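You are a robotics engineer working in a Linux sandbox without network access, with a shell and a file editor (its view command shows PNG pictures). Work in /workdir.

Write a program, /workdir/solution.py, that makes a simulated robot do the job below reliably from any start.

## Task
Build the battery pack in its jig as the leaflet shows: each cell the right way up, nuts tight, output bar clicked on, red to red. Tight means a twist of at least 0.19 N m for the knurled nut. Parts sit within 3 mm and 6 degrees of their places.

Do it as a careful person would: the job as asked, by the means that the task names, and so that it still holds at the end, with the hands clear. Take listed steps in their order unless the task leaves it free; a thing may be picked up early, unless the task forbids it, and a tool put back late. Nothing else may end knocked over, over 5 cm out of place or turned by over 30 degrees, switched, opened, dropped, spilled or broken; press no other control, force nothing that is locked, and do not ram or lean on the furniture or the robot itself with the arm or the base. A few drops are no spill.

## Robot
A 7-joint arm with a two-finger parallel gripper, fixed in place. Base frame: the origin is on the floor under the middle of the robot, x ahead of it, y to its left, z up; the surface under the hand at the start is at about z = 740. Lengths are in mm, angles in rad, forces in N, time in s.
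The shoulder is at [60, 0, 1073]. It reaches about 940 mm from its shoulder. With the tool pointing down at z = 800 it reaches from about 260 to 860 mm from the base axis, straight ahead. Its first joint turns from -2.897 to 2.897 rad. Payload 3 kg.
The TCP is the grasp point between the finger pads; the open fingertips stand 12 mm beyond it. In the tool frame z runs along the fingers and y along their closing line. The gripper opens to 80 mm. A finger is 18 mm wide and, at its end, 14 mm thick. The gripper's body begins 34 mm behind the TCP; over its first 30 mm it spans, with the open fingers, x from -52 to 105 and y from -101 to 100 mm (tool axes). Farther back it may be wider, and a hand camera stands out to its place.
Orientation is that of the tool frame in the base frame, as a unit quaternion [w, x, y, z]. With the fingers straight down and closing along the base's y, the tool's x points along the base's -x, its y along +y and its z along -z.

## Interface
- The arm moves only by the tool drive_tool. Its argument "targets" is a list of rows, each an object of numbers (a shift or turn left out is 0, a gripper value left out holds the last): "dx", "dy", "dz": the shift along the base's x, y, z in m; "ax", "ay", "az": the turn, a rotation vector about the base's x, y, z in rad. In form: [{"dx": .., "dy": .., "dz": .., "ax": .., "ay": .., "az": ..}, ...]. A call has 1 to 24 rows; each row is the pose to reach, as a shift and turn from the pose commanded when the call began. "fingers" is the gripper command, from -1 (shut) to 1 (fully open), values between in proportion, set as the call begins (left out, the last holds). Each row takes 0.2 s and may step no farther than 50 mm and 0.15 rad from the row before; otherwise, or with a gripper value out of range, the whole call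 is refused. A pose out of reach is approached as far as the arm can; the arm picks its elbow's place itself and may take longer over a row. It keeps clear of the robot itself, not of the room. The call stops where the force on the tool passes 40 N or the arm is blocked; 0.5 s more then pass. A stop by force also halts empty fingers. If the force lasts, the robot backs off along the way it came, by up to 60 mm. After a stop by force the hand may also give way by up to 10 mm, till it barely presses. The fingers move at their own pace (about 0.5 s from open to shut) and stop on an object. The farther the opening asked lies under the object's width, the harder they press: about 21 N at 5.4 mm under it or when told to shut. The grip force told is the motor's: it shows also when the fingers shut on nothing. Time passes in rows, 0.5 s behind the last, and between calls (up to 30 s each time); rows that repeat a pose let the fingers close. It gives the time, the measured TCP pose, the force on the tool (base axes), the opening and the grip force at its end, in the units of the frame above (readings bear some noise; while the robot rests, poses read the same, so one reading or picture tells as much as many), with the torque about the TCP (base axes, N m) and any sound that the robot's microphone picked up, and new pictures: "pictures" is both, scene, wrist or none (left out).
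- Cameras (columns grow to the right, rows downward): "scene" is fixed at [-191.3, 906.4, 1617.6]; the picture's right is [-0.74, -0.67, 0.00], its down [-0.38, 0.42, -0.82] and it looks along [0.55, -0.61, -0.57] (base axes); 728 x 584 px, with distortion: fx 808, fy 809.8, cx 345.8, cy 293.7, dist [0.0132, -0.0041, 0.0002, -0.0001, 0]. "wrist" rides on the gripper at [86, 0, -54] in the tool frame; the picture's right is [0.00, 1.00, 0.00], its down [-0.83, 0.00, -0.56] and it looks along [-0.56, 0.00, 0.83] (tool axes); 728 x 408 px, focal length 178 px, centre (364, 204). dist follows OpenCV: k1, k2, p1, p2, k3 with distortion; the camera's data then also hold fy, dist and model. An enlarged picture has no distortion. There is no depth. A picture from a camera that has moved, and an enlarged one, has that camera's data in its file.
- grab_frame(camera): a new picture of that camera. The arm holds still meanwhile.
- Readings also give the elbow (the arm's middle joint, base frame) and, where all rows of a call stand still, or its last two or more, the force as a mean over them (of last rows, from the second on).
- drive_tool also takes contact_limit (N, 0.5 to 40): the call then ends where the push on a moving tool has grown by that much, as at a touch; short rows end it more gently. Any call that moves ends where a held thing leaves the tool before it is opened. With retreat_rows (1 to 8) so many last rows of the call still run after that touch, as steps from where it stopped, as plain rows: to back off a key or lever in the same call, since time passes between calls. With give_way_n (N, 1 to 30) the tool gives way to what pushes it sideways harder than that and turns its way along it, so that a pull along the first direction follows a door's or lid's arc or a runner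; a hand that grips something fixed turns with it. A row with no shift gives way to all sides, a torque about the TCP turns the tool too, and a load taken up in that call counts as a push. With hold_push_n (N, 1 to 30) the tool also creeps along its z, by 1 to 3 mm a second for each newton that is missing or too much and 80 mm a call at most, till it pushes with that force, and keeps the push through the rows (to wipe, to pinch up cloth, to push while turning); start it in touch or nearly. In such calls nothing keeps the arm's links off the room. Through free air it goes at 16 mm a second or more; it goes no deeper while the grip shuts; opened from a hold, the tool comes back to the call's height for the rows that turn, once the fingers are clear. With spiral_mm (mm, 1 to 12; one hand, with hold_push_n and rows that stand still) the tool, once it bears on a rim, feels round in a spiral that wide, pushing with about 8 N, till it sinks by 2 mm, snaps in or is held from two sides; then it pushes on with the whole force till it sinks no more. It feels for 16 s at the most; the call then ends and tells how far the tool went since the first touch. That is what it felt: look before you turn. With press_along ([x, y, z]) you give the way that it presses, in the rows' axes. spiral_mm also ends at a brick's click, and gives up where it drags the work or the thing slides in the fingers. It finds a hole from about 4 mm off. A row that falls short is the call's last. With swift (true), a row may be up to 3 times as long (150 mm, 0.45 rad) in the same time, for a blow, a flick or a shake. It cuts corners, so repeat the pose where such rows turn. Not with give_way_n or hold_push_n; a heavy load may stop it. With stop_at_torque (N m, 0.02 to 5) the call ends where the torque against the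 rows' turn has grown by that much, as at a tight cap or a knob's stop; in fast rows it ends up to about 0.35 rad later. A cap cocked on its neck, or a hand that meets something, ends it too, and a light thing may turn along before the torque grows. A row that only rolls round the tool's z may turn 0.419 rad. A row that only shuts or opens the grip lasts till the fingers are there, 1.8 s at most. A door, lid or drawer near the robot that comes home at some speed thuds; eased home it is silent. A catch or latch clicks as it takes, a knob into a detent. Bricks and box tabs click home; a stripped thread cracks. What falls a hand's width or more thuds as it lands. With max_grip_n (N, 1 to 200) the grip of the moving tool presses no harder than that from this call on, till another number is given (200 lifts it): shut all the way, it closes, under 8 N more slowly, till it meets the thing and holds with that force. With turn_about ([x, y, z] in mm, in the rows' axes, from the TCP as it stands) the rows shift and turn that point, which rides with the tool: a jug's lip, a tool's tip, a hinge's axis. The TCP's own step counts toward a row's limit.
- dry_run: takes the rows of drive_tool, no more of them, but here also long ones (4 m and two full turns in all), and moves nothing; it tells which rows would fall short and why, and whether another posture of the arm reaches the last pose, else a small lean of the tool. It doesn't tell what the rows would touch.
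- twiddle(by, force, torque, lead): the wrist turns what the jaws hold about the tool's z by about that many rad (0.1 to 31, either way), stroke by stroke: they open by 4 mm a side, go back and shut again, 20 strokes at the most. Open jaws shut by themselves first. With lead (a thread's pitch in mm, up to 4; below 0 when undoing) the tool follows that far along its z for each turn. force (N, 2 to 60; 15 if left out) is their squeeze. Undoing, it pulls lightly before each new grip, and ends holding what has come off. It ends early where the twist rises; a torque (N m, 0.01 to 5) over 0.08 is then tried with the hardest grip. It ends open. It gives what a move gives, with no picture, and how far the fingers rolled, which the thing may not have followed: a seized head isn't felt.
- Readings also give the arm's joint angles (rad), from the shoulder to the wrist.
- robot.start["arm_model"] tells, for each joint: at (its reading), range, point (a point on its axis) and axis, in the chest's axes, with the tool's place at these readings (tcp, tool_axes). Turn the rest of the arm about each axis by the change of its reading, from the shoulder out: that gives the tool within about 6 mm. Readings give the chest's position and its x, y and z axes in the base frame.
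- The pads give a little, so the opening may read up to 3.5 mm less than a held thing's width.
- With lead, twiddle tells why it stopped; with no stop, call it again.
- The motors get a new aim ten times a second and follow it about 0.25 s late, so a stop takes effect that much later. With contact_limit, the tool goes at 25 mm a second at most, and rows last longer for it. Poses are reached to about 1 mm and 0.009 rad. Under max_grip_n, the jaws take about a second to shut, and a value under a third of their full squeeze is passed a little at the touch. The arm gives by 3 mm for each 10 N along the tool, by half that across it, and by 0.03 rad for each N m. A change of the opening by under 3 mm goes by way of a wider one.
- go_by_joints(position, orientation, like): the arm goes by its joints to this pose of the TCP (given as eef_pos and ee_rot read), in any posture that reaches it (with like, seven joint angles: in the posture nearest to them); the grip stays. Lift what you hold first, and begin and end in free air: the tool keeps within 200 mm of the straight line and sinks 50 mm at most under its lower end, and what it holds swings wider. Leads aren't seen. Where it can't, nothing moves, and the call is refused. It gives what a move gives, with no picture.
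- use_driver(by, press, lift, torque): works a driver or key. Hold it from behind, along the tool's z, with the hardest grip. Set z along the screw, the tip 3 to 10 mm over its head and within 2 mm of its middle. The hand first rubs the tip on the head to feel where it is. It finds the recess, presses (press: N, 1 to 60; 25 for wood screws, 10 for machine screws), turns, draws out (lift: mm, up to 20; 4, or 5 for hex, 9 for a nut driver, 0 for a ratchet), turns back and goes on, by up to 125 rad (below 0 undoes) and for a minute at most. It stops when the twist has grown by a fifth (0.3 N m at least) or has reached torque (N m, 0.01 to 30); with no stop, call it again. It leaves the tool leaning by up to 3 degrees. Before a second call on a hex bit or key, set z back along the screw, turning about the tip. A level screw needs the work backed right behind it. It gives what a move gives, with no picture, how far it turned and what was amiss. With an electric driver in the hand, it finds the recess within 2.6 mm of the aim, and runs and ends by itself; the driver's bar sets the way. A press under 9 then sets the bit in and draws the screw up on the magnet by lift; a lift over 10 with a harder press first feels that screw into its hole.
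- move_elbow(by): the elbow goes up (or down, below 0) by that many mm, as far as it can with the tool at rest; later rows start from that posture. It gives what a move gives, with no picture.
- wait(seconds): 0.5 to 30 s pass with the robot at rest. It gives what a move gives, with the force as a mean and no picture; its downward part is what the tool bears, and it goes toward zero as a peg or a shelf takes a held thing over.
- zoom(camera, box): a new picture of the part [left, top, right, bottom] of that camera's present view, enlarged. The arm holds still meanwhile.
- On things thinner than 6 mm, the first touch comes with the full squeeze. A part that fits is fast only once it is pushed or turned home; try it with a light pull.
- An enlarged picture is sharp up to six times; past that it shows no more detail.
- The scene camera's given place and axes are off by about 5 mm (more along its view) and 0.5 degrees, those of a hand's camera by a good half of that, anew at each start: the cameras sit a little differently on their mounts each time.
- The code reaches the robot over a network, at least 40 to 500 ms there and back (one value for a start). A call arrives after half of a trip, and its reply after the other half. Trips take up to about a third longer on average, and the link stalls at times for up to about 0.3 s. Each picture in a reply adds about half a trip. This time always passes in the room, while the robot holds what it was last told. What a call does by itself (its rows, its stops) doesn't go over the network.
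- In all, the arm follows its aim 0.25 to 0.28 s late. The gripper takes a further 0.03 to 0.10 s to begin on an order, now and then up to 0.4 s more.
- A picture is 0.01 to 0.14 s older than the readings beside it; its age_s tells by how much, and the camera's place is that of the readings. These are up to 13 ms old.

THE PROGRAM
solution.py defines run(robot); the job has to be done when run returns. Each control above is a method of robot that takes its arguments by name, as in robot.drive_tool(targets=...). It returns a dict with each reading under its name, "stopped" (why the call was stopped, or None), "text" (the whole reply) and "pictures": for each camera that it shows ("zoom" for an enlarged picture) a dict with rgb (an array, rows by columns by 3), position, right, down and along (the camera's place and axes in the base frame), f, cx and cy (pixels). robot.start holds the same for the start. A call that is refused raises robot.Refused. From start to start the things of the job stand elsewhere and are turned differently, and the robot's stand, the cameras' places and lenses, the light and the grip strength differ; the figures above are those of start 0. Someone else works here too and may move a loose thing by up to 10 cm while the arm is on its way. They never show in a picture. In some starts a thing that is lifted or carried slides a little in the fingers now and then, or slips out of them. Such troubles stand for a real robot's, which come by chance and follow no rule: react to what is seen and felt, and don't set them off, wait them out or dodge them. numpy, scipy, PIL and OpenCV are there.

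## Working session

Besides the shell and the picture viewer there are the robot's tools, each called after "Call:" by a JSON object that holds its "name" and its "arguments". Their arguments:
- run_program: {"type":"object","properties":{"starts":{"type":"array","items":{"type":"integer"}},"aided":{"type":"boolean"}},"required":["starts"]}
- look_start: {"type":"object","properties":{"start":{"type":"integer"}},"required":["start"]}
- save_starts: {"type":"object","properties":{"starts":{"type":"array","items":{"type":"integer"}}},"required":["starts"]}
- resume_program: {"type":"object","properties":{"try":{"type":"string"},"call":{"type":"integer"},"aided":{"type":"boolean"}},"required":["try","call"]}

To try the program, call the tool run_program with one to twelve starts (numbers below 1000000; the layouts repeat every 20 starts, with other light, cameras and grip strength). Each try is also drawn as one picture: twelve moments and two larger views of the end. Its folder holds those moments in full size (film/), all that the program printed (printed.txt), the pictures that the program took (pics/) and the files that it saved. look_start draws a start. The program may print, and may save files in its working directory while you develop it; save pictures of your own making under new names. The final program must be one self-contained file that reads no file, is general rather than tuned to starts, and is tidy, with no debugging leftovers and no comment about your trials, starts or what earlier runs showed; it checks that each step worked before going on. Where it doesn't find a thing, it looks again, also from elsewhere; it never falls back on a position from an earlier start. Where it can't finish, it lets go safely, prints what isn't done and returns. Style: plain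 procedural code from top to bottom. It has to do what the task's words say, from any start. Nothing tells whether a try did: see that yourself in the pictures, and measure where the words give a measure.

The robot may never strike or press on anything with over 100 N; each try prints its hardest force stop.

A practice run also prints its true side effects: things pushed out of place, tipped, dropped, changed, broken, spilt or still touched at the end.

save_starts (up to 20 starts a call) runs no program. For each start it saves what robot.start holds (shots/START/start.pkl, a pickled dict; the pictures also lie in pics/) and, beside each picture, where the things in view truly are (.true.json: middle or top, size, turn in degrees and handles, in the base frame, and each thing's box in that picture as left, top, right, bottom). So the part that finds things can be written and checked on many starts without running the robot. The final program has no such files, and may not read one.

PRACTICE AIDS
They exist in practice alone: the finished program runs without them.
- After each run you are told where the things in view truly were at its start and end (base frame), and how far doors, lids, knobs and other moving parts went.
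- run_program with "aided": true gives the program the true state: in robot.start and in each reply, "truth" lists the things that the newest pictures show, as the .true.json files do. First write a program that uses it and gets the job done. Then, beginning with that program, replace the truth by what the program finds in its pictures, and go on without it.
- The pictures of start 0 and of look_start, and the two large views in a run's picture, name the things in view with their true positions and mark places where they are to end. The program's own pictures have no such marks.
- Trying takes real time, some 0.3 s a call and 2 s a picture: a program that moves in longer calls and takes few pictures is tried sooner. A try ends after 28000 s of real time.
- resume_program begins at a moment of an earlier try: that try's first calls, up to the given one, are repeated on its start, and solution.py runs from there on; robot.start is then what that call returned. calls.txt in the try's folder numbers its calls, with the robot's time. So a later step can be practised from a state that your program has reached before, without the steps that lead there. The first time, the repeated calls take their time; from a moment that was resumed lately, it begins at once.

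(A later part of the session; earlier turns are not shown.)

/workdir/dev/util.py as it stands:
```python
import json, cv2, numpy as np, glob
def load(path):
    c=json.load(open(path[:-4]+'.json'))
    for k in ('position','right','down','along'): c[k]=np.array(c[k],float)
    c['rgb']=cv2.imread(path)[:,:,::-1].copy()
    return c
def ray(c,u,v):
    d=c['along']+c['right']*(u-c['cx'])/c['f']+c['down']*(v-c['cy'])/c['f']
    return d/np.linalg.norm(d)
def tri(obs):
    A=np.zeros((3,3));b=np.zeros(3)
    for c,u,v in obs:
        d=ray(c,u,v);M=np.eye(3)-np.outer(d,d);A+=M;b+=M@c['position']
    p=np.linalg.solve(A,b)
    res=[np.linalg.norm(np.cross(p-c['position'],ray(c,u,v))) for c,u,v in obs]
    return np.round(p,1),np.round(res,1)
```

```bash
cd /workdir; cat dev/cal1.py | head -40; mkdir -p dev/src; cat > dev/src/a_head.py <<'E'
"""Builds the battery pack in its jig: cells, upper holder, bus bars, lid, nuts, output bar.

Lengths are in mm. A pose is a 4 x 4 matrix in the base frame. Every part has its origin in the
middle of its foot, with z up; the jig has its x axis pointing to the red post.
"""
import cv2
import numpy as np
from scipy.spatial import ConvexHull, cKDTree
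from scipy.spatial.transform import Rotation

UP = np.array([0.0, 0.0, 1.0])
SHOULDER = np.array([60.0, 0.0, 1073.0])


# ---------------------------------------------------------------- geometry

def frame(at=(0, 0, 0), turn=(0, 0, 0)):
    pose = np.eye(4)
    pose[:3, :3] = Rotation.from_rotvec(turn).as_matrix()
    pose[:3, 3] = at
    return pose


def spin(degrees, axis=UP):
    return frame(turn=np.radians(degrees) * np.asarray(axis, float))


def inverse(pose):
    return np.linalg.inv(pose)


def mapped(pose, points):
    return np.asarray(points, float) @ pose[:3, :3].T + pose[:3, 3]


def raised(pose, by):
    return frame((0, 0, by)) @ pose


def unit(vector):
    return vector / np.maximum(np.linalg.norm(vector, axis=-1, keepdims=True), 1e-9)


def turn_between(start, end):
    return Rotation.from_matrix(end[:3, :3] @ start[:3, :3].T).as_rotvec()


def swing(start, end):
    """The smallest turn that takes one unit vector to another."""
    axis = np.cross(start, end)
    return frame(turn=unit(axis) * np.arctan2(np.linalg.norm(axis), np.dot(start, end)))


def angle(first, second):
    return np.degrees(np.arccos(np.clip(np.dot(first, second), -1, 1)))


def apart(first, second):
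    """The distance of two poses seen from above."""
    return np.linalg.norm(first[:2, 3] - second[:2, 3])


def bearing(point):
    return np.degrees(np.arctan2(point[1] - SHOULDER[1], point[0] - SHOULDER[0]))


def radius(point):
    return np.linalg.norm(point[:2] - SHOULDER[:2])


def polar(distance, degrees, z):
    return mapped(spin(degrees), [distance, 0, z]) + [*SHOULDER[:2], 0]


def hand_pose(at, yaw, lean=0.0):
    """Fingers down, the camera trailing the heading yaw; lean points the fingers along it."""
    return frame(at) @ spin(yaw) @ spin(180 - lean, (0, 1, 0))

E
cat > dev/collect_motion.py <<'E'

S={}
def note(reply):
    w,x,y,z=reply['ee_rot']
    S['tool']=frame(reply['eef_pos'],Rotation.from_quat([x,y,z,w]).as_rotvec()); S['reply']=reply
    return reply
def attitude(pose):
    lean=swing(-UP,pose[:3,2]); x=lean[:3,:3].T@pose[:3,0]
    b=bearing(pose[:3,3]); yaw=np.degrees(np.arctan2(-x[1],-x[0]))
    return np.r_[pose[:3,3],turn_between(np.eye(4),lean),(yaw-b+135)%360-135+b]
def from_attitude(a):
    return frame(a[:3],a[3:6])@hand_pose((0,0,0),a[6])
def route(start,end,step=40):
    a,b=attitude(start),attitude(end)
    n=int(np.ceil(1.5*max(np.linalg.norm((b-a)[:3])/step,(np.linalg.norm((b-a)[3:6])+np.radians(abs(b-a)[6]))/0.14,0.1)))
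    s=np.arange(1,n+1)/n
    return [from_attitude(a+(b-a)*t) for t in s*s*(3-2*s)]
def drive(robot,poses,**options):
    base=S['tool']
    for k in range(0,len(poses),20):
        rows=[dict(zip(('dx','dy','dz','ax','ay','az'),map(float,np.r_[(p[:3,3]-base[:3,3])/1000,turn_between(base,p)]))) for p in poses[k:k+20]]
        reply=note(robot.drive_tool(targets=rows,**options)); base=poses[k:k+20][-1]
        if reply['stopped'] or 'out of reach' in reply['text']:
            print('SHORT',reply['text'].split('\n')[-1][:200]); return False
    return True
def move(robot,pose,**o):
    r=route(S['tool'],pose); return drive(robot,r+r[-1:],**o)
import pickle
def run(robot):
    note(robot.start); data=[]; things={}
    def snap(box,tag):
        r=robot.zoom(camera='wrist',box=[int(b) for b in box]); c=dict(r['pictures']['zoom']); c['tag']=tag; c['tool']=S['tool']; c['q']=S['reply']['joint angles']
        data.append(c)
        for t in r.get('truth',[]): things[(t['name'],*[round(v/8) for v in t['centre']])]=t
        return c
    def close(P,rad,tag):
        c=data[-1]; d=np.array(P)-c['position']; z=d@c['along']
        u,v=364+177.8*d@c['right']/z,204+177.8*d@c['down']/z
        hh=min(204,max(34,rad*177.8/z)); hw=hh*728/408
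        u=np.clip(u,hw,728-hw); v=np.clip(v,hh,408-hh)
        return snap([u-hw,v-hh,u+hw,v+hh],tag)
    print('q0',robot.start['joint angles'])
    for k,az in enumerate((-25,8,40)):
        P=hand_pose(polar(640,az,1080),az,-12)
        if k==0:
            q=[np.radians(az),0.3,0,1.55,0,0.9,0]
            w=Rotation.from_matrix(P[:3,:3]).as_quat()
            try: r=note(robot.go_by_joints(position=P[:3,3].tolist(),orientation=[w[3],*w[:3]],like=q)); print('gbj',r['clock'],r['joint angles'],r['stopped'])
            except robot.Refused as e: print('refused',e)
        move(robot,P); print(S['reply']['joint angles'])
        snap((121,0,607,272),'survey')
    for t in robot.grab_frame(camera='scene')['truth']: things[(t['name'],*[round(v/8) for v in t['centre']])]=t
    ts=sorted(things.values(),key=lambda t:-bearing(t['centre'])); cells=0
    for t in ts:
        c=np.array(t['centre'],float)
        if 'cell' in t['name'] and 'lithium' in t['name']:
            cells+=1
            if cells%3!=1: continue
        elif t['name'] in ('leaflet','pack board','cell stand'): continue
        az=bearing(c)
        move(robot,hand_pose(polar(min(radius(c),730),az,985),az))
        snap((142,0,586,249),'over '+t['name']); close(c,max(t['size'])*0.55+10,'close '+t['name'])
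    print('qend',S['reply']['joint angles'],S['reply']['clock'])
    for c in data: c['rgb']=cv2.imencode('.png',c['rgb'])[1]
    pickle.dump((data,list(things.values())),open('data.pkl','wb'))
E
cat dev/src/a_head.py dev/collect_motion.py > solution.py
```

```text
import sys; sys.path.insert(0,'dev')
from util import *; from eng import *
np.set_printoptions(precision=3,suppress=True,linewidth=200)
V=[load(f'runs/003_start0/pics/{n:03d}_zoom.png') for n in (4,12,21,30,39,48,57,66)]+[load(f'runs/004_start0/pics/{n:03d}_zoom.png') for n in (3,7,10,14,18)]
C=[camT(c) for c in V]
def jig(d,eye):
    a,b,px,py,hr,sx,sy,sz,sr,stx,stz,str_,pr,pz,rr=d
    L=[poly(rect(a,b),0,14)]
    for i in (-1.5,-.5,.5,1.5):
        for j in (-.5,.5): L.append(ring(i*px,j*py,0,hr))
    for i in (-1,1):
        for j in (-1,1): L.append(ring(i*sx,j*sy,sz,sr,10))
        L.append(ring(i*stx,0,stz,str_,10));L.append(rod(i*stx,0,rr,pz+8,stz-5,eye));L.append(rod(i*stx,0,pr,5,pz-3,eye))
    return np.vstack(L)
solids=[prism(rect(56,36),-20,0)]+[cyl(s*81,0,8,-10,45) for s in(-1,1)]+[cyl(s*81,0,4,45,76) for s in(-1,1)]
d0=[56,36,26,42,12.3,99,40,-20,3.7,81,78,2.2,7,45,3]
def fun(x,i):
    T=np.linalg.inv(C[i]@pose(x[:3],x[3:6]/1000))@pose(x[6:9],(0,0,x[9]/1000))
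    return jig(x[10:25],np.linalg.inv(T)[:3,3]),T
x=np.r_[np.zeros(6),621,121,768,1570.8,d0]
x=gfit(fun,x,V,[16,12,8,6],free=range(10),solids=solids);print(x)
x=gfit(fun,x,V,[8,6,5,4,3],free=[i for i in range(25) if i!=23],solids=solids,draw='dev/m1.png');print(x)
np.save('dev/cal1.npy',x)
```

Call:
{"name": "run_program", "arguments": {"starts": [1,2], "aided": true}}

```text
start 1: the program ran to its end; ended at 47 s after 41 calls; force stops 0; side effects: none; picture: runs/014_start1/film.png
truly, at the start (base frame, mm): lithium cell middle [525.0, 381.0, 775.0], turned 167.0 degrees; lithium cell middle [707.0, 315.0, 780.0], turned -87.0 degrees; lithium cell middle [649.0, 359.0, 780.0], turned -87.0 degrees; lithium cell middle [703.0, 409.0, 780.0], turned -87.0 degrees; lithium cell middle [582.0, 110.0, 775.0], turned 140.0 degrees; lithium cell middle [705.0, 362.0, 780.0], turned -87.0 degrees; lithium cell middle [651.0, 312.0, 780.0], turned -87.0 degrees; lithium cell middle [710.0, 268.0, 780.0], turned -87.0 degrees; upper holder middle [822.0, 149.0, 749.0], turned -104.0 degrees; red bus bar middle [670.0, -291.0, 759.0], turned -89.0 degrees; blue bus bar middle [477.0, 8.0, 753.0], turned -143.0 degrees; black bus bar middle [669.0, -226.0, 759.0], turned -89.0 degrees; pack lid middle [806.0, -222.0, 756.0], turned -89.0 degrees; knurled nut middle [688.0, -337.0, 753.0], turned 58.0 degrees; knurled nut middle [800.0, -359.0, 751.0], turned 169.0 degrees; output bar middle [737.0, -157.0, 760.0], turned 93.0 degrees
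truly, at the end (base frame, mm): lithium cell middle [525.0, 381.0, 775.0], turned 167.0 degrees; lithium cell middle [707.0, 315.0, 780.0], turned -87.0 degrees; lithium cell middle [649.0, 359.0, 780.0], turned -87.0 degrees; lithium cell middle [703.0, 409.0, 780.0], turned -87.0 degrees; lithium cell middle [582.0, 110.0, 775.0], turned 140.0 degrees; lithium cell middle [705.0, 362.0, 780.0], turned -87.0 degrees; lithium cell middle [651.0, 312.0, 780.0], turned -87.0 degrees; lithium cell middle [710.0, 268.0, 780.0], turned -87.0 degrees; upper holder middle [822.0, 149.0, 749.0], turned -104.0 degrees; red bus bar middle [670.0, -291.0, 759.0], turned -89.0 degrees; blue bus bar middle [477.0, 8.0, 753.0], turned -143.0 degrees; black bus bar middle [669.0, -226.0, 759.0], turned -89.0 degrees; pack lid middle [806.0, -222.0, 756.0], turned -89.0 degrees; knurled nut middle [688.0, -337.0, 753.0], turned 58.0 degrees; knurled nut middle [800.0, -359.0, 751.0], turned 169.0 degrees; output bar middle [737.0, -157.0, 760.0], turned 93.0 degrees
q0 [1.025, -0.873, -0.496, 2.665, -0.387, 1.306, 0.796]
gbj 3.2 [-0.415, 0.422, -0.026, 1.428, 0.009, 1.499, -0.005] None
[-0.414, 0.422, -0.028, 1.428, 0.009, 1.499, -0.005]
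[-0.028, 0.436, 0.213, 1.417, -0.08, 1.511, 0.049]
[0.323, 0.461, 0.482, 1.426, -0.188, 1.508, 0.115]
qend [-0.456, 0.592, -0.049, 1.438, 0.03, 1.11, -0.012] 46.2

start 2: the program ran to its end; ended at 42 s after 41 calls; force stops 0; side effects: none; picture: runs/014_start2/film.png
truly, at the start (base frame, mm): lithium cell middle [617.0, 459.0, 775.0], turned -32.0 degrees; lithium cell middle [648.0, 302.0, 780.0], turned -90.0 degrees; lithium cell middle [592.0, 349.0, 780.0], turned -90.0 degrees; lithium cell middle [648.0, 396.0, 780.0], turned -90.0 degrees; lithium cell middle [528.0, 139.0, 775.0], turned -46.0 degrees; lithium cell middle [648.0, 349.0, 780.0], turned -90.0 degrees; lithium cell middle [592.0, 302.0, 780.0], turned -90.0 degrees; lithium cell middle [648.0, 255.0, 780.0], turned -90.0 degrees; upper holder middle [837.0, 371.0, 749.0], turned -4.0 degrees; red bus bar middle [552.0, -317.0, 757.0], turned -104.0 degrees; blue bus bar middle [576.0, -94.0, 759.0], turned 3.0 degrees; black bus bar middle [532.0, -201.0, 759.0], turned 73.0 degrees; pack lid middle [718.0, -203.0, 756.0], turned -99.0 degrees; knurled nut middle [641.0, -242.0, 753.0], turned -99.0 degrees; knurled nut middle [819.0, -256.0, 747.0], turned 17.0 degrees; output bar middle [658.0, -140.0, 760.0], turned -99.0 degrees
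truly, at the end (base frame, mm): lithium cell middle [617.0, 459.0, 775.0], turned -32.0 degrees; lithium cell middle [648.0, 302.0, 780.0], turned -90.0 degrees; lithium cell middle [592.0, 349.0, 780.0], turned -90.0 degrees; lithium cell middle [648.0, 396.0, 780.0], turned -90.0 degrees; lithium cell middle [528.0, 139.0, 775.0], turned -46.0 degrees; lithium cell middle [648.0, 349.0, 780.0], turned -90.0 degrees; lithium cell middle [592.0, 302.0, 780.0], turned -90.0 degrees; lithium cell middle [648.0, 255.0, 780.0], turned -90.0 degrees; upper holder middle [837.0, 371.0, 749.0], turned -4.0 degrees; red bus bar middle [552.0, -317.0, 757.0], turned -104.0 degrees; blue bus bar middle [576.0, -94.0, 759.0], turned 3.0 degrees; black bus bar middle [532.0, -201.0, 759.0], turned 73.0 degrees; pack lid middle [718.0, -203.0, 756.0], turned -99.0 degrees; knurled nut middle [641.0, -242.0, 753.0], turned -99.0 degrees; knurled nut middle [819.0, -256.0, 747.0], turned 17.0 degrees; output bar middle [658.0, -140.0, 760.0], turned -99.0 degrees
q0 [-0.187, -0.417, -0.016, 2.55, -0.009, 1.007, -0.199]
gbj 2.6 [-0.4, 0.422, -0.049, 1.431, 0.023, 1.497, -0.014] None
[-0.394, 0.428, -0.051, 1.421, 0.016, 1.506, -0.009]
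[-0.049, 0.431, 0.241, 1.428, -0.096, 1.504, 0.056]
[0.337, 0.461, 0.464, 1.428, -0.18, 1.506, 0.117]
qend [-0.456, 0.206, -0.12, 2.037, 0.03, 0.894, -0.023] 41.0
```

Call:
{"name": "run_program", "arguments": {"starts": [0,3,4,5,6,7,8,9,10], "aided": true}}

```text
start 0: the program ran to its end; ended at 42 s after 41 calls; force stops 0; side effects: none; picture: runs/015_start0/film.png
truly, at the start (base frame, mm): lithium cell middle [608.0, 538.0, 775.0], turned 73.0 degrees; lithium cell middle [549.0, 345.0, 780.0], turned -89.0 degrees; lithium cell middle [492.0, 392.0, 780.0], turned -89.0 degrees; lithium cell middle [547.0, 439.0, 780.0], turned -89.0 degrees; lithium cell middle [493.0, 298.0, 780.0], turned -89.0 degrees; lithium cell middle [548.0, 392.0, 780.0], turned -89.0 degrees; lithium cell middle [493.0, 345.0, 780.0], turned -89.0 degrees; lithium cell middle [549.0, 298.0, 780.0], turned -89.0 degrees; upper holder middle [734.0, 342.0, 749.0], turned -79.0 degrees; red bus bar middle [465.0, -223.0, 753.0], turned -58.0 degrees; blue bus bar middle [460.0, -35.0, 753.0], turned -131.0 degrees; black bus bar middle [592.0, -176.0, 759.0], turned -81.0 degrees; pack lid middle [727.0, -155.0, 756.0], turned -81.0 degrees; knurled nut middle [666.0, -215.0, 753.0], turned -81.0 degrees; knurled nut middle [629.0, -308.0, 751.0], turned 20.0 degrees; output bar middle [650.0, -114.0, 760.0], turned -81.0 degrees
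truly, at the end (base frame, mm): lithium cell middle [608.0, 538.0, 775.0], turned 73.0 degrees; lithium cell middle [549.0, 345.0, 780.0], turned -89.0 degrees; lithium cell middle [492.0, 392.0, 780.0], turned -89.0 degrees; lithium cell middle [547.0, 439.0, 780.0], turned -89.0 degrees; lithium cell middle [493.0, 298.0, 780.0], turned -89.0 degrees; lithium cell middle [548.0, 392.0, 780.0], turned -89.0 degrees; lithium cell middle [493.0, 345.0, 780.0], turned -89.0 degrees; lithium cell middle [549.0, 298.0, 780.0], turned -89.0 degrees; upper holder middle [734.0, 342.0, 749.0], turned -79.0 degrees; red bus bar middle [465.0, -223.0, 753.0], turned -58.0 degrees; blue bus bar middle [460.0, -35.0, 753.0], turned -131.0 degrees; black bus bar middle [592.0, -176.0, 759.0], turned -81.0 degrees; pack lid middle [727.0, -155.0, 756.0], turned -81.0 degrees; knurled nut middle [666.0, -215.0, 753.0], turned -81.0 degrees; knurled nut middle [629.0, -308.0, 751.0], turned 20.0 degrees; output bar middle [650.0, -114.0, 760.0], turned -81.0 degrees
q0 [0.12, -0.333, 0.005, 2.546, 0.002, 0.929, 0.126]
gbj 2.6 [-0.421, 0.426, -0.021, 1.422, 0.01, 1.503, -0.007] None
[-0.421, 0.424, -0.021, 1.426, 0.009, 1.501, -0.007]
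[-0.024, 0.438, 0.216, 1.414, -0.093, 1.51, 0.058]
[0.347, 0.447, 0.445, 1.44, -0.169, 1.503, 0.105]
qend [-0.419, -0.129, -0.086, 2.466, -0.019, 0.806, 0.016] 41.6

start 3: the program ran to its end; ended at 39 s after 41 calls; force stops 0; side effects: none; picture: runs/015_start3/film.png
truly, at the start (base frame, mm): lithium cell middle [642.0, 546.0, 780.0], turned -90.0 degrees; lithium cell middle [698.0, 452.0, 780.0], turned -90.0 degrees; lithium cell middle [642.0, 499.0, 780.0], turned -90.0 degrees; lithium cell middle [698.0, 546.0, 780.0], turned -90.0 degrees; lithium cell middle [569.0, 278.0, 775.0], turned 132.0 degrees; lithium cell middle [776.0, 443.0, 775.0], turned 124.0 degrees; lithium cell middle [642.0, 452.0, 780.0], turned -90.0 degrees; lithium cell middle [698.0, 405.0, 780.0], turned -90.0 degrees; upper holder middle [639.0, 661.0, 749.0], turned 18.0 degrees; red bus bar middle [624.0, -127.0, 759.0], turned 152.0 degrees; blue bus bar middle [652.0, 67.0, 759.0], turned -139.0 degrees; black bus bar middle [665.0, -34.0, 759.0], turned -93.0 degrees; pack lid middle [802.0, -42.0, 756.0], turned -93.0 degrees; knurled nut middle [729.0, -123.0, 753.0], turned 138.0 degrees; knurled nut middle [735.0, -221.0, 747.0], turned -36.0 degrees; output bar middle [735.0, 15.0, 760.0], turned -93.0 degrees
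truly, at the end (base frame, mm): lithium cell middle [642.0, 546.0, 780.0], turned -90.0 degrees; lithium cell middle [698.0, 452.0, 780.0], turned -90.0 degrees; lithium cell middle [642.0, 499.0, 780.0], turned -90.0 degrees; lithium cell middle [698.0, 546.0, 780.0], turned -90.0 degrees; lithium cell middle [569.0, 278.0, 775.0], turned 132.0 degrees; lithium cell middle [776.0, 443.0, 775.0], turned 124.0 degrees; lithium cell middle [642.0, 452.0, 780.0], turned -90.0 degrees; lithium cell middle [698.0, 405.0, 780.0], turned -90.0 degrees; upper holder middle [639.0, 661.0, 749.0], turned 18.0 degrees; red bus bar middle [624.0, -127.0, 759.0], turned 152.0 degrees; blue bus bar middle [652.0, 67.0, 759.0], turned -139.0 degrees; black bus bar middle [665.0, -34.0, 759.0], turned -93.0 degrees; pack lid middle [802.0, -42.0, 756.0], turned -93.0 degrees; knurled nut middle [729.0, -123.0, 753.0], turned 138.0 degrees; knurled nut middle [735.0, -221.0, 747.0], turned -36.0 degrees; output bar middle [735.0, 15.0, 760.0], turned -93.0 degrees
q0 [0.991, -0.099, 0.0, 2.354, 0.0, 0.885, 0.991]
gbj 3.9 [-0.417, 0.424, -0.023, 1.424, 0.007, 1.501, -0.005] None
[-0.419, 0.422, -0.024, 1.426, 0.007, 1.503, -0.009]
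[-0.033, 0.429, 0.216, 1.429, -0.077, 1.499, 0.051]
[0.358, 0.461, 0.442, 1.419, -0.178, 1.515, 0.113]
qend [-0.349, 0.586, 0.045, 1.45, -0.031, 1.112, 0.021] 38.4

start 4: the program ran to its end; ended at 39 s after 41 calls; force stops 0; side effects: none; picture: runs/015_start4/film.png
truly, at the start (base frame, mm): lithium cell middle [430.0, 462.0, 775.0], turned -56.0 degrees; lithium cell middle [661.0, 352.0, 780.0], turned -92.0 degrees; lithium cell middle [607.0, 400.0, 780.0], turned -92.0 degrees; lithium cell middle [664.0, 446.0, 780.0], turned -92.0 degrees; lithium cell middle [547.0, 166.0, 775.0], turned -50.0 degrees; lithium cell middle [663.0, 399.0, 780.0], turned -92.0 degrees; lithium cell middle [605.0, 353.0, 780.0], turned -92.0 degrees; lithium cell middle [659.0, 305.0, 780.0], turned -92.0 degrees; upper holder middle [758.0, 251.0, 749.0], turned -89.0 degrees; red bus bar middle [468.0, -162.0, 753.0], turned 23.0 degrees; blue bus bar middle [441.0, -14.0, 753.0], turned 103.0 degrees; black bus bar middle [634.0, -194.0, 759.0], turned -100.0 degrees; pack lid middle [764.0, -176.0, 756.0], turned -90.0 degrees; knurled nut middle [694.0, -226.0, 753.0], turned -90.0 degrees; knurled nut middle [672.0, -270.0, 753.0], turned -69.0 degrees; output bar middle [694.0, -123.0, 760.0], turned -90.0 degrees
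truly, at the end (base frame, mm): lithium cell middle [430.0, 462.0, 775.0], turned -56.0 degrees; lithium cell middle [661.0, 352.0, 780.0], turned -92.0 degrees; lithium cell middle [607.0, 400.0, 780.0], turned -92.0 degrees; lithium cell middle [664.0, 446.0, 780.0], turned -92.0 degrees; lithium cell middle [547.0, 166.0, 775.0], turned -50.0 degrees; lithium cell middle [663.0, 399.0, 780.0], turned -92.0 degrees; lithium cell middle [605.0, 353.0, 780.0], turned -92.0 degrees; lithium cell middle [659.0, 305.0, 780.0], turned -92.0 degrees; upper holder middle [758.0, 251.0, 749.0], turned -89.0 degrees; black bus bar middle [634.0, -194.0, 759.0], turned -100.0 degrees; pack lid middle [764.0, -176.0, 756.0], turned -90.0 degrees; knurled nut middle [694.0, -226.0, 753.0], turned -90.0 degrees; knurled nut middle [672.0, -270.0, 753.0], turned -69.0 degrees; output bar middle [694.0, -123.0, 760.0], turned -90.0 degrees; pack board middle [694.0, -181.0, 747.0], turned -90.0 degrees
q0 [-0.061, -0.339, -0.016, 2.628, -0.007, 0.852, -0.072]
gbj 2.7 [-0.398, 0.421, -0.049, 1.431, 0.016, 1.499, -0.009] None
[-0.396, 0.422, -0.047, 1.428, 0.016, 1.499, -0.009]
[-0.054, 0.436, 0.246, 1.419, -0.096, 1.513, 0.059]
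[0.333, 0.461, 0.468, 1.426, -0.188, 1.51, 0.115]
qend [-0.387, 0.449, -0.033, 1.667, 0.014, 1.03, -0.012] 39.0

start 5: the program ran to its end; ended at 45 s after 41 calls; force stops 0; side effects: none; picture: runs/015_start5/film.png
truly, at the start (base frame, mm): lithium cell middle [466.0, 386.0, 775.0], turned -120.0 degrees; lithium cell middle [633.0, 346.0, 780.0], turned -90.0 degrees; lithium cell middle [578.0, 393.0, 780.0], turned -90.0 degrees; lithium cell middle [634.0, 440.0, 780.0], turned -90.0 degrees; lithium cell middle [444.0, 265.0, 775.0], turned -119.0 degrees; lithium cell middle [634.0, 393.0, 780.0], turned -90.0 degrees; lithium cell middle [577.0, 346.0, 780.0], turned -90.0 degrees; lithium cell middle [633.0, 299.0, 780.0], turned -90.0 degrees; upper holder middle [734.0, 383.0, 749.0], turned 73.0 degrees; red bus bar middle [548.0, -222.0, 757.0], turned 86.0 degrees; blue bus bar middle [608.0, -63.0, 759.0], turned 177.0 degrees; black bus bar middle [497.0, -135.0, 753.0], turned -44.0 degrees; pack lid middle [763.0, -159.0, 756.0], turned -97.0 degrees; knurled nut middle [687.0, -200.0, 753.0], turned -97.0 degrees; knurled nut middle [647.0, -249.0, 753.0], turned -100.0 degrees; output bar middle [695.0, -51.0, 760.0], turned -110.0 degrees
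truly, at the end (base frame, mm): lithium cell middle [466.0, 386.0, 775.0], turned -120.0 degrees; lithium cell middle [633.0, 346.0, 780.0], turned -90.0 degrees; lithium cell middle [578.0, 393.0, 780.0], turned -90.0 degrees; lithium cell middle [634.0, 440.0, 780.0], turned -90.0 degrees; lithium cell middle [444.0, 265.0, 775.0], turned -119.0 degrees; lithium cell middle [634.0, 393.0, 780.0], turned -90.0 degrees; lithium cell middle [577.0, 346.0, 780.0], turned -90.0 degrees; lithium cell middle [633.0, 299.0, 780.0], turned -90.0 degrees; upper holder middle [734.0, 383.0, 749.0], turned 73.0 degrees; red bus bar middle [548.0, -222.0, 757.0], turned 86.0 degrees; blue bus bar middle [608.0, -63.0, 759.0], turned 177.0 degrees; black bus bar middle [497.0, -135.0, 753.0], turned -44.0 degrees; pack lid middle [763.0, -159.0, 756.0], turned -97.0 degrees; knurled nut middle [687.0, -200.0, 753.0], turned -97.0 degrees; knurled nut middle [647.0, -249.0, 753.0], turned -100.0 degrees; output bar middle [695.0, -51.0, 760.0], turned -110.0 degrees
q0 [0.812, -0.009, 0.002, 2.267, 0.0, 0.883, 0.813]
gbj 2.8 [-0.428, 0.421, -0.012, 1.431, 0.005, 1.497, -0.002] None
[-0.426, 0.421, -0.012, 1.431, 0.003, 1.496, -0.002]
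[-0.037, 0.443, 0.225, 1.407, -0.087, 1.515, 0.056]
[0.353, 0.463, 0.45, 1.417, -0.18, 1.52, 0.115]
qend [-0.394, 0.068, -0.037, 2.227, -0.002, 0.843, 0.002] 43.9

start 6: the program ran to its end; ended at 39 s after 41 calls; force stops 0; side effects: none; picture: runs/015_start6/film.png
truly, at the start (base frame, mm): lithium cell middle [642.0, 494.0, 775.0], turned 159.0 degrees; lithium cell middle [601.0, 262.0, 775.0], turned -101.0 degrees; lithium cell middle [422.0, 373.0, 780.0], turned -108.0 degrees; lithium cell middle [490.0, 401.0, 780.0], turned -108.0 degrees; lithium cell middle [356.0, 271.0, 775.0], turned -53.0 degrees; lithium cell middle [475.0, 356.0, 780.0], turned -108.0 degrees; lithium cell middle [408.0, 328.0, 780.0], turned -108.0 degrees; lithium cell middle [447.0, 266.0, 780.0], turned -108.0 degrees; upper holder middle [683.0, 200.0, 749.0], turned 89.0 degrees; red bus bar middle [402.0, -241.0, 753.0], turned -69.0 degrees; blue bus bar middle [394.0, -51.0, 753.0], turned 103.0 degrees; black bus bar middle [560.0, -142.0, 759.0], turned -91.0 degrees; pack lid middle [697.0, -145.0, 756.0], turned -91.0 degrees; knurled nut middle [628.0, -222.0, 753.0], turned 168.0 degrees; knurled nut middle [698.0, -346.0, 747.0], turned 59.0 degrees; output bar middle [628.0, -90.0, 760.0], turned -91.0 degrees
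truly, at the end (base frame, mm): lithium cell middle [642.0, 494.0, 775.0], turned 159.0 degrees; lithium cell middle [601.0, 262.0, 775.0], turned -101.0 degrees; lithium cell middle [422.0, 373.0, 780.0], turned -108.0 degrees; lithium cell middle [490.0, 401.0, 780.0], turned -108.0 degrees; lithium cell middle [356.0, 271.0, 775.0], turned -53.0 degrees; lithium cell middle [475.0, 356.0, 780.0], turned -108.0 degrees; lithium cell middle [408.0, 328.0, 780.0], turned -108.0 degrees; lithium cell middle [447.0, 266.0, 780.0], turned -108.0 degrees; upper holder middle [683.0, 200.0, 749.0], turned 89.0 degrees; red bus bar middle [402.0, -241.0, 753.0], turned -69.0 degrees; blue bus bar middle [394.0, -51.0, 753.0], turned 103.0 degrees; black bus bar middle [560.0, -142.0, 759.0], turned -91.0 degrees; pack lid middle [697.0, -145.0, 756.0], turned -91.0 degrees; knurled nut middle [628.0, -222.0, 753.0], turned 168.0 degrees; knurled nut middle [698.0, -346.0, 747.0], turned 59.0 degrees; output bar middle [628.0, -90.0, 760.0], turned -91.0 degrees
q0 [0.293, -0.396, -0.911, 2.449, -0.375, 0.977, -0.361]
gbj 2.4 [-0.428, 0.426, -0.01, 1.422, 0.003, 1.508, -0.005] None
[-0.426, 0.421, -0.014, 1.431, 0.003, 1.494, 0.003]
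[-0.038, 0.431, 0.225, 1.428, -0.084, 1.503, 0.051]
[0.351, 0.459, 0.45, 1.422, -0.182, 1.517, 0.11]
qend [-0.473, -0.265, -0.141, 2.597, -0.052, 0.81, 0.04] 38.6

start 7: the program ran to its end; ended at 39 s after 41 calls; force stops 0; side effects: none; picture: runs/015_start7/film.png
truly, at the start (base frame, mm): lithium cell middle [522.0, 514.0, 775.0], turned 174.0 degrees; lithium cell middle [648.0, 402.0, 780.0], turned -90.0 degrees; lithium cell middle [592.0, 449.0, 780.0], turned -90.0 degrees; lithium cell middle [648.0, 496.0, 780.0], turned -90.0 degrees; lithium cell middle [494.0, 206.0, 775.0], turned -101.0 degrees; lithium cell middle [648.0, 449.0, 780.0], turned -90.0 degrees; lithium cell middle [592.0, 402.0, 780.0], turned -90.0 degrees; lithium cell middle [648.0, 355.0, 780.0], turned -90.0 degrees; upper holder middle [791.0, 405.0, 749.0], turned -115.0 degrees; red bus bar middle [608.0, -180.0, 759.0], turned -166.0 degrees; blue bus bar middle [512.0, 2.0, 757.0], turned 109.0 degrees; black bus bar middle [543.0, -107.0, 759.0], turned -114.0 degrees; pack lid middle [716.0, -77.0, 756.0], turned -87.0 degrees; knurled nut middle [649.0, -130.0, 753.0], turned -87.0 degrees; knurled nut middle [698.0, -275.0, 747.0], turned 38.0 degrees; output bar middle [644.0, -28.0, 760.0], turned -87.0 degrees
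truly, at the end (base frame, mm): lithium cell middle [522.0, 514.0, 775.0], turned 174.0 degrees; lithium cell middle [648.0, 402.0, 780.0], turned -90.0 degrees; lithium cell middle [592.0, 449.0, 780.0], turned -90.0 degrees; lithium cell middle [648.0, 496.0, 780.0], turned -90.0 degrees; lithium cell middle [494.0, 206.0, 775.0], turned -101.0 degrees; lithium cell middle [648.0, 449.0, 780.0], turned -90.0 degrees; lithium cell middle [592.0, 402.0, 780.0], turned -90.0 degrees; lithium cell middle [648.0, 355.0, 780.0], turned -90.0 degrees; upper holder middle [791.0, 405.0, 749.0], turned -115.0 degrees; red bus bar middle [608.0, -180.0, 759.0], turned -166.0 degrees; blue bus bar middle [512.0, 2.0, 757.0], turned 109.0 degrees; black bus bar middle [543.0, -107.0, 759.0], turned -114.0 degrees; pack lid middle [716.0, -77.0, 756.0], turned -87.0 degrees; knurled nut middle [649.0, -130.0, 753.0], turned -87.0 degrees; knurled nut middle [698.0, -275.0, 747.0], turned 38.0 degrees; output bar middle [644.0, -28.0, 760.0], turned -87.0 degrees
q0 [0.433, -0.503, 0.044, 2.515, 0.023, 1.127, 0.463]
gbj 2.6 [-0.408, 0.424, -0.038, 1.428, 0.019, 1.499, -0.012] None
[-0.403, 0.424, -0.038, 1.424, 0.01, 1.504, -0.007]
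[-0.019, 0.429, 0.201, 1.428, -0.079, 1.499, 0.049]
[0.332, 0.466, 0.476, 1.421, -0.19, 1.518, 0.112]
qend [-0.412, 0.529, 0.002, 1.541, 0.003, 1.073, 0.002] 38.5

start 8: the program ran to its end; ended at 49 s after 41 calls; force stops 0; side effects: none; picture: runs/015_start8/film.png
truly, at the start (base frame, mm): lithium cell middle [522.0, 285.0, 775.0], turned 2.0 degrees; lithium cell middle [710.0, 321.0, 780.0], turned -90.0 degrees; lithium cell middle [654.0, 368.0, 780.0], turned -90.0 degrees; lithium cell middle [710.0, 415.0, 780.0], turned -90.0 degrees; lithium cell middle [576.0, 208.0, 775.0], turned 12.0 degrees; lithium cell middle [710.0, 368.0, 780.0], turned -90.0 degrees; lithium cell middle [654.0, 321.0, 780.0], turned -90.0 degrees; lithium cell middle [710.0, 274.0, 780.0], turned -90.0 degrees; upper holder middle [795.0, 300.0, 749.0], turned -90.0 degrees; red bus bar middle [650.0, -331.0, 758.0], turned 135.0 degrees; blue bus bar middle [655.0, -98.0, 759.0], turned 10.0 degrees; black bus bar middle [636.0, -188.0, 759.0], turned 116.0 degrees; pack lid middle [793.0, -193.0, 756.0], turned -91.0 degrees; knurled nut middle [711.0, -230.0, 753.0], turned 88.0 degrees; knurled nut middle [813.0, -358.0, 747.0], turned -40.0 degrees; output bar middle [724.0, -138.0, 760.0], turned -91.0 degrees
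truly, at the end (base frame, mm): lithium cell middle [522.0, 285.0, 775.0], turned 2.0 degrees; lithium cell middle [710.0, 321.0, 780.0], turned -90.0 degrees; lithium cell middle [654.0, 368.0, 780.0], turned -90.0 degrees; lithium cell middle [710.0, 415.0, 780.0], turned -90.0 degrees; lithium cell middle [576.0, 208.0, 775.0], turned 12.0 degrees; lithium cell middle [710.0, 368.0, 780.0], turned -90.0 degrees; lithium cell middle [654.0, 321.0, 780.0], turned -90.0 degrees; lithium cell middle [710.0, 274.0, 780.0], turned -90.0 degrees; upper holder middle [795.0, 300.0, 749.0], turned -90.0 degrees; red bus bar middle [650.0, -331.0, 758.0], turned 135.0 degrees; blue bus bar middle [655.0, -98.0, 759.0], turned 10.0 degrees; black bus bar middle [636.0, -188.0, 759.0], turned 116.0 degrees; pack lid middle [793.0, -193.0, 756.0], turned -91.0 degrees; knurled nut middle [711.0, -230.0, 753.0], turned 88.0 degrees; knurled nut middle [813.0, -358.0, 747.0], turned -40.0 degrees; output bar middle [724.0, -138.0, 760.0], turned -91.0 degrees
q0 [0.309, -0.634, 0.021, 2.606, 0.014, 1.171, 0.321]
gbj 3.6 [-0.415, 0.421, -0.026, 1.429, 0.01, 1.499, -0.007] None
[-0.417, 0.422, -0.026, 1.428, 0.01, 1.499, -0.009]
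[-0.024, 0.438, 0.215, 1.414, -0.087, 1.513, 0.052]
[0.321, 0.464, 0.487, 1.426, -0.19, 1.515, 0.12]
qend [-0.49, 0.463, -0.024, 1.649, 0.014, 1.023, -0.009] 47.8

start 9: the program ran to its end; ended at 40 s after 41 calls; force stops 0; side effects: none; picture: runs/015_start9/film.png
truly, at the start (base frame, mm): lithium cell middle [454.0, 410.0, 775.0], turned -118.0 degrees; lithium cell middle [659.0, 325.0, 780.0], turned -63.0 degrees; lithium cell middle [587.0, 341.0, 780.0], turned -63.0 degrees; lithium cell middle [616.0, 409.0, 780.0], turned -63.0 degrees; lithium cell middle [448.0, 121.0, 775.0], turned -59.0 degrees; lithium cell middle [637.0, 367.0, 780.0], turned -63.0 degrees; lithium cell middle [609.0, 299.0, 780.0], turned -63.0 degrees; lithium cell middle [680.0, 283.0, 780.0], turned -63.0 degrees; upper holder middle [685.0, 87.0, 749.0], turned 76.0 degrees; red bus bar middle [380.0, -293.0, 753.0], turned -57.0 degrees; blue bus bar middle [495.0, -106.0, 759.0], turned -93.0 degrees; black bus bar middle [459.0, -183.0, 759.0], turned -8.0 degrees; pack lid middle [628.0, -193.0, 756.0], turned -93.0 degrees; knurled nut middle [555.0, -239.0, 753.0], turned -93.0 degrees; knurled nut middle [511.0, -371.0, 747.0], turned -20.0 degrees; output bar middle [561.0, -136.0, 760.0], turned -93.0 degrees
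truly, at the end (base frame, mm): lithium cell middle [454.0, 410.0, 775.0], turned -118.0 degrees; lithium cell middle [659.0, 325.0, 780.0], turned -63.0 degrees; lithium cell middle [587.0, 341.0, 780.0], turned -63.0 degrees; lithium cell middle [616.0, 409.0, 780.0], turned -63.0 degrees; lithium cell middle [448.0, 121.0, 775.0], turned -59.0 degrees; lithium cell middle [637.0, 367.0, 780.0], turned -63.0 degrees; lithium cell middle [609.0, 299.0, 780.0], turned -63.0 degrees; lithium cell middle [680.0, 283.0, 780.0], turned -63.0 degrees; upper holder middle [685.0, 87.0, 749.0], turned 76.0 degrees; red bus bar middle [380.0, -293.0, 753.0], turned -57.0 degrees; blue bus bar middle [495.0, -106.0, 759.0], turned -93.0 degrees; black bus bar middle [459.0, -183.0, 759.0], turned -8.0 degrees; pack lid middle [628.0, -193.0, 756.0], turned -93.0 degrees; knurled nut middle [555.0, -239.0, 753.0], turned -93.0 degrees; knurled nut middle [511.0, -371.0, 747.0], turned -20.0 degrees; output bar middle [561.0, -136.0, 760.0], turned -93.0 degrees
q0 [-0.019, -0.417, -0.579, 2.562, -0.276, 0.953, -0.396]
gbj 2.6 [-0.429, 0.426, -0.005, 1.421, -0.002, 1.506, 0.003] None
[-0.435, 0.421, -0.005, 1.431, 0.01, 1.499, -0.005]
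[-0.04, 0.431, 0.232, 1.428, -0.094, 1.503, 0.051]
[0.344, 0.461, 0.456, 1.421, -0.18, 1.517, 0.11]
qend [-0.571, -0.22, -0.171, 2.557, -0.056, 0.801, 0.038] 39.7

start 10: the program ran to its end; ended at 54 s after 41 calls; force stops 0; side effects: none; picture: runs/015_start10/film.png
truly, at the start (base frame, mm): lithium cell middle [477.0, 533.0, 775.0], turned -70.0 degrees; lithium cell middle [655.0, 413.0, 780.0], turned -124.0 degrees; lithium cell middle [635.0, 483.0, 780.0], turned -124.0 degrees; lithium cell middle [708.0, 491.0, 780.0], turned -124.0 degrees; lithium cell middle [443.0, 209.0, 775.0], turned -148.0 degrees; lithium cell middle [682.0, 452.0, 780.0], turned -124.0 degrees; lithium cell middle [609.0, 444.0, 780.0], turned -124.0 degrees; lithium cell middle [629.0, 374.0, 780.0], turned -124.0 degrees; upper holder middle [372.0, 277.0, 749.0], turned 87.0 degrees; red bus bar middle [495.0, -176.0, 757.0], turned 33.0 degrees; blue bus bar middle [538.0, 22.0, 759.0], turned -161.0 degrees; black bus bar middle [403.0, -35.0, 753.0], turned -116.0 degrees; pack lid middle [695.0, -95.0, 756.0], turned -90.0 degrees; knurled nut middle [625.0, -145.0, 753.0], turned -90.0 degrees; knurled nut middle [444.0, -266.0, 747.0], turned -52.0 degrees; output bar middle [625.0, -42.0, 760.0], turned -90.0 degrees
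truly, at the end (base frame, mm): lithium cell middle [477.0, 533.0, 775.0], turned -70.0 degrees; lithium cell middle [655.0, 413.0, 780.0], turned -124.0 degrees; lithium cell middle [635.0, 483.0, 780.0], turned -124.0 degrees; lithium cell middle [708.0, 491.0, 780.0], turned -124.0 degrees; lithium cell middle [443.0, 209.0, 775.0], turned -148.0 degrees; lithium cell middle [682.0, 452.0, 780.0], turned -124.0 degrees; lithium cell middle [609.0, 444.0, 780.0], turned -124.0 degrees; lithium cell middle [629.0, 374.0, 780.0], turned -124.0 degrees; upper holder middle [372.0, 277.0, 749.0], turned 87.0 degrees; red bus bar middle [495.0, -176.0, 757.0], turned 33.0 degrees; blue bus bar middle [538.0, 22.0, 759.0], turned -161.0 degrees; black bus bar middle [403.0, -35.0, 753.0], turned -116.0 degrees; pack lid middle [695.0, -95.0, 756.0], turned -90.0 degrees; knurled nut middle [625.0, -145.0, 753.0], turned -90.0 degrees; knurled nut middle [444.0, -266.0, 747.0], turned -52.0 degrees; output bar middle [625.0, -42.0, 760.0], turned -90.0 degrees
q0 [0.831, -0.044, 0.012, 2.229, 0.0, 0.956, 0.841]
gbj 3.7 [-0.417, 0.422, -0.023, 1.426, 0.007, 1.503, -0.003] None
[-0.419, 0.424, -0.024, 1.424, 0.007, 1.504, -0.007]
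[-0.033, 0.431, 0.216, 1.428, -0.077, 1.497, 0.049]
[0.354, 0.456, 0.442, 1.424, -0.178, 1.51, 0.105]
qend [-0.476, -0.12, -0.129, 2.449, -0.019, 0.812, 0.007] 52.7
```

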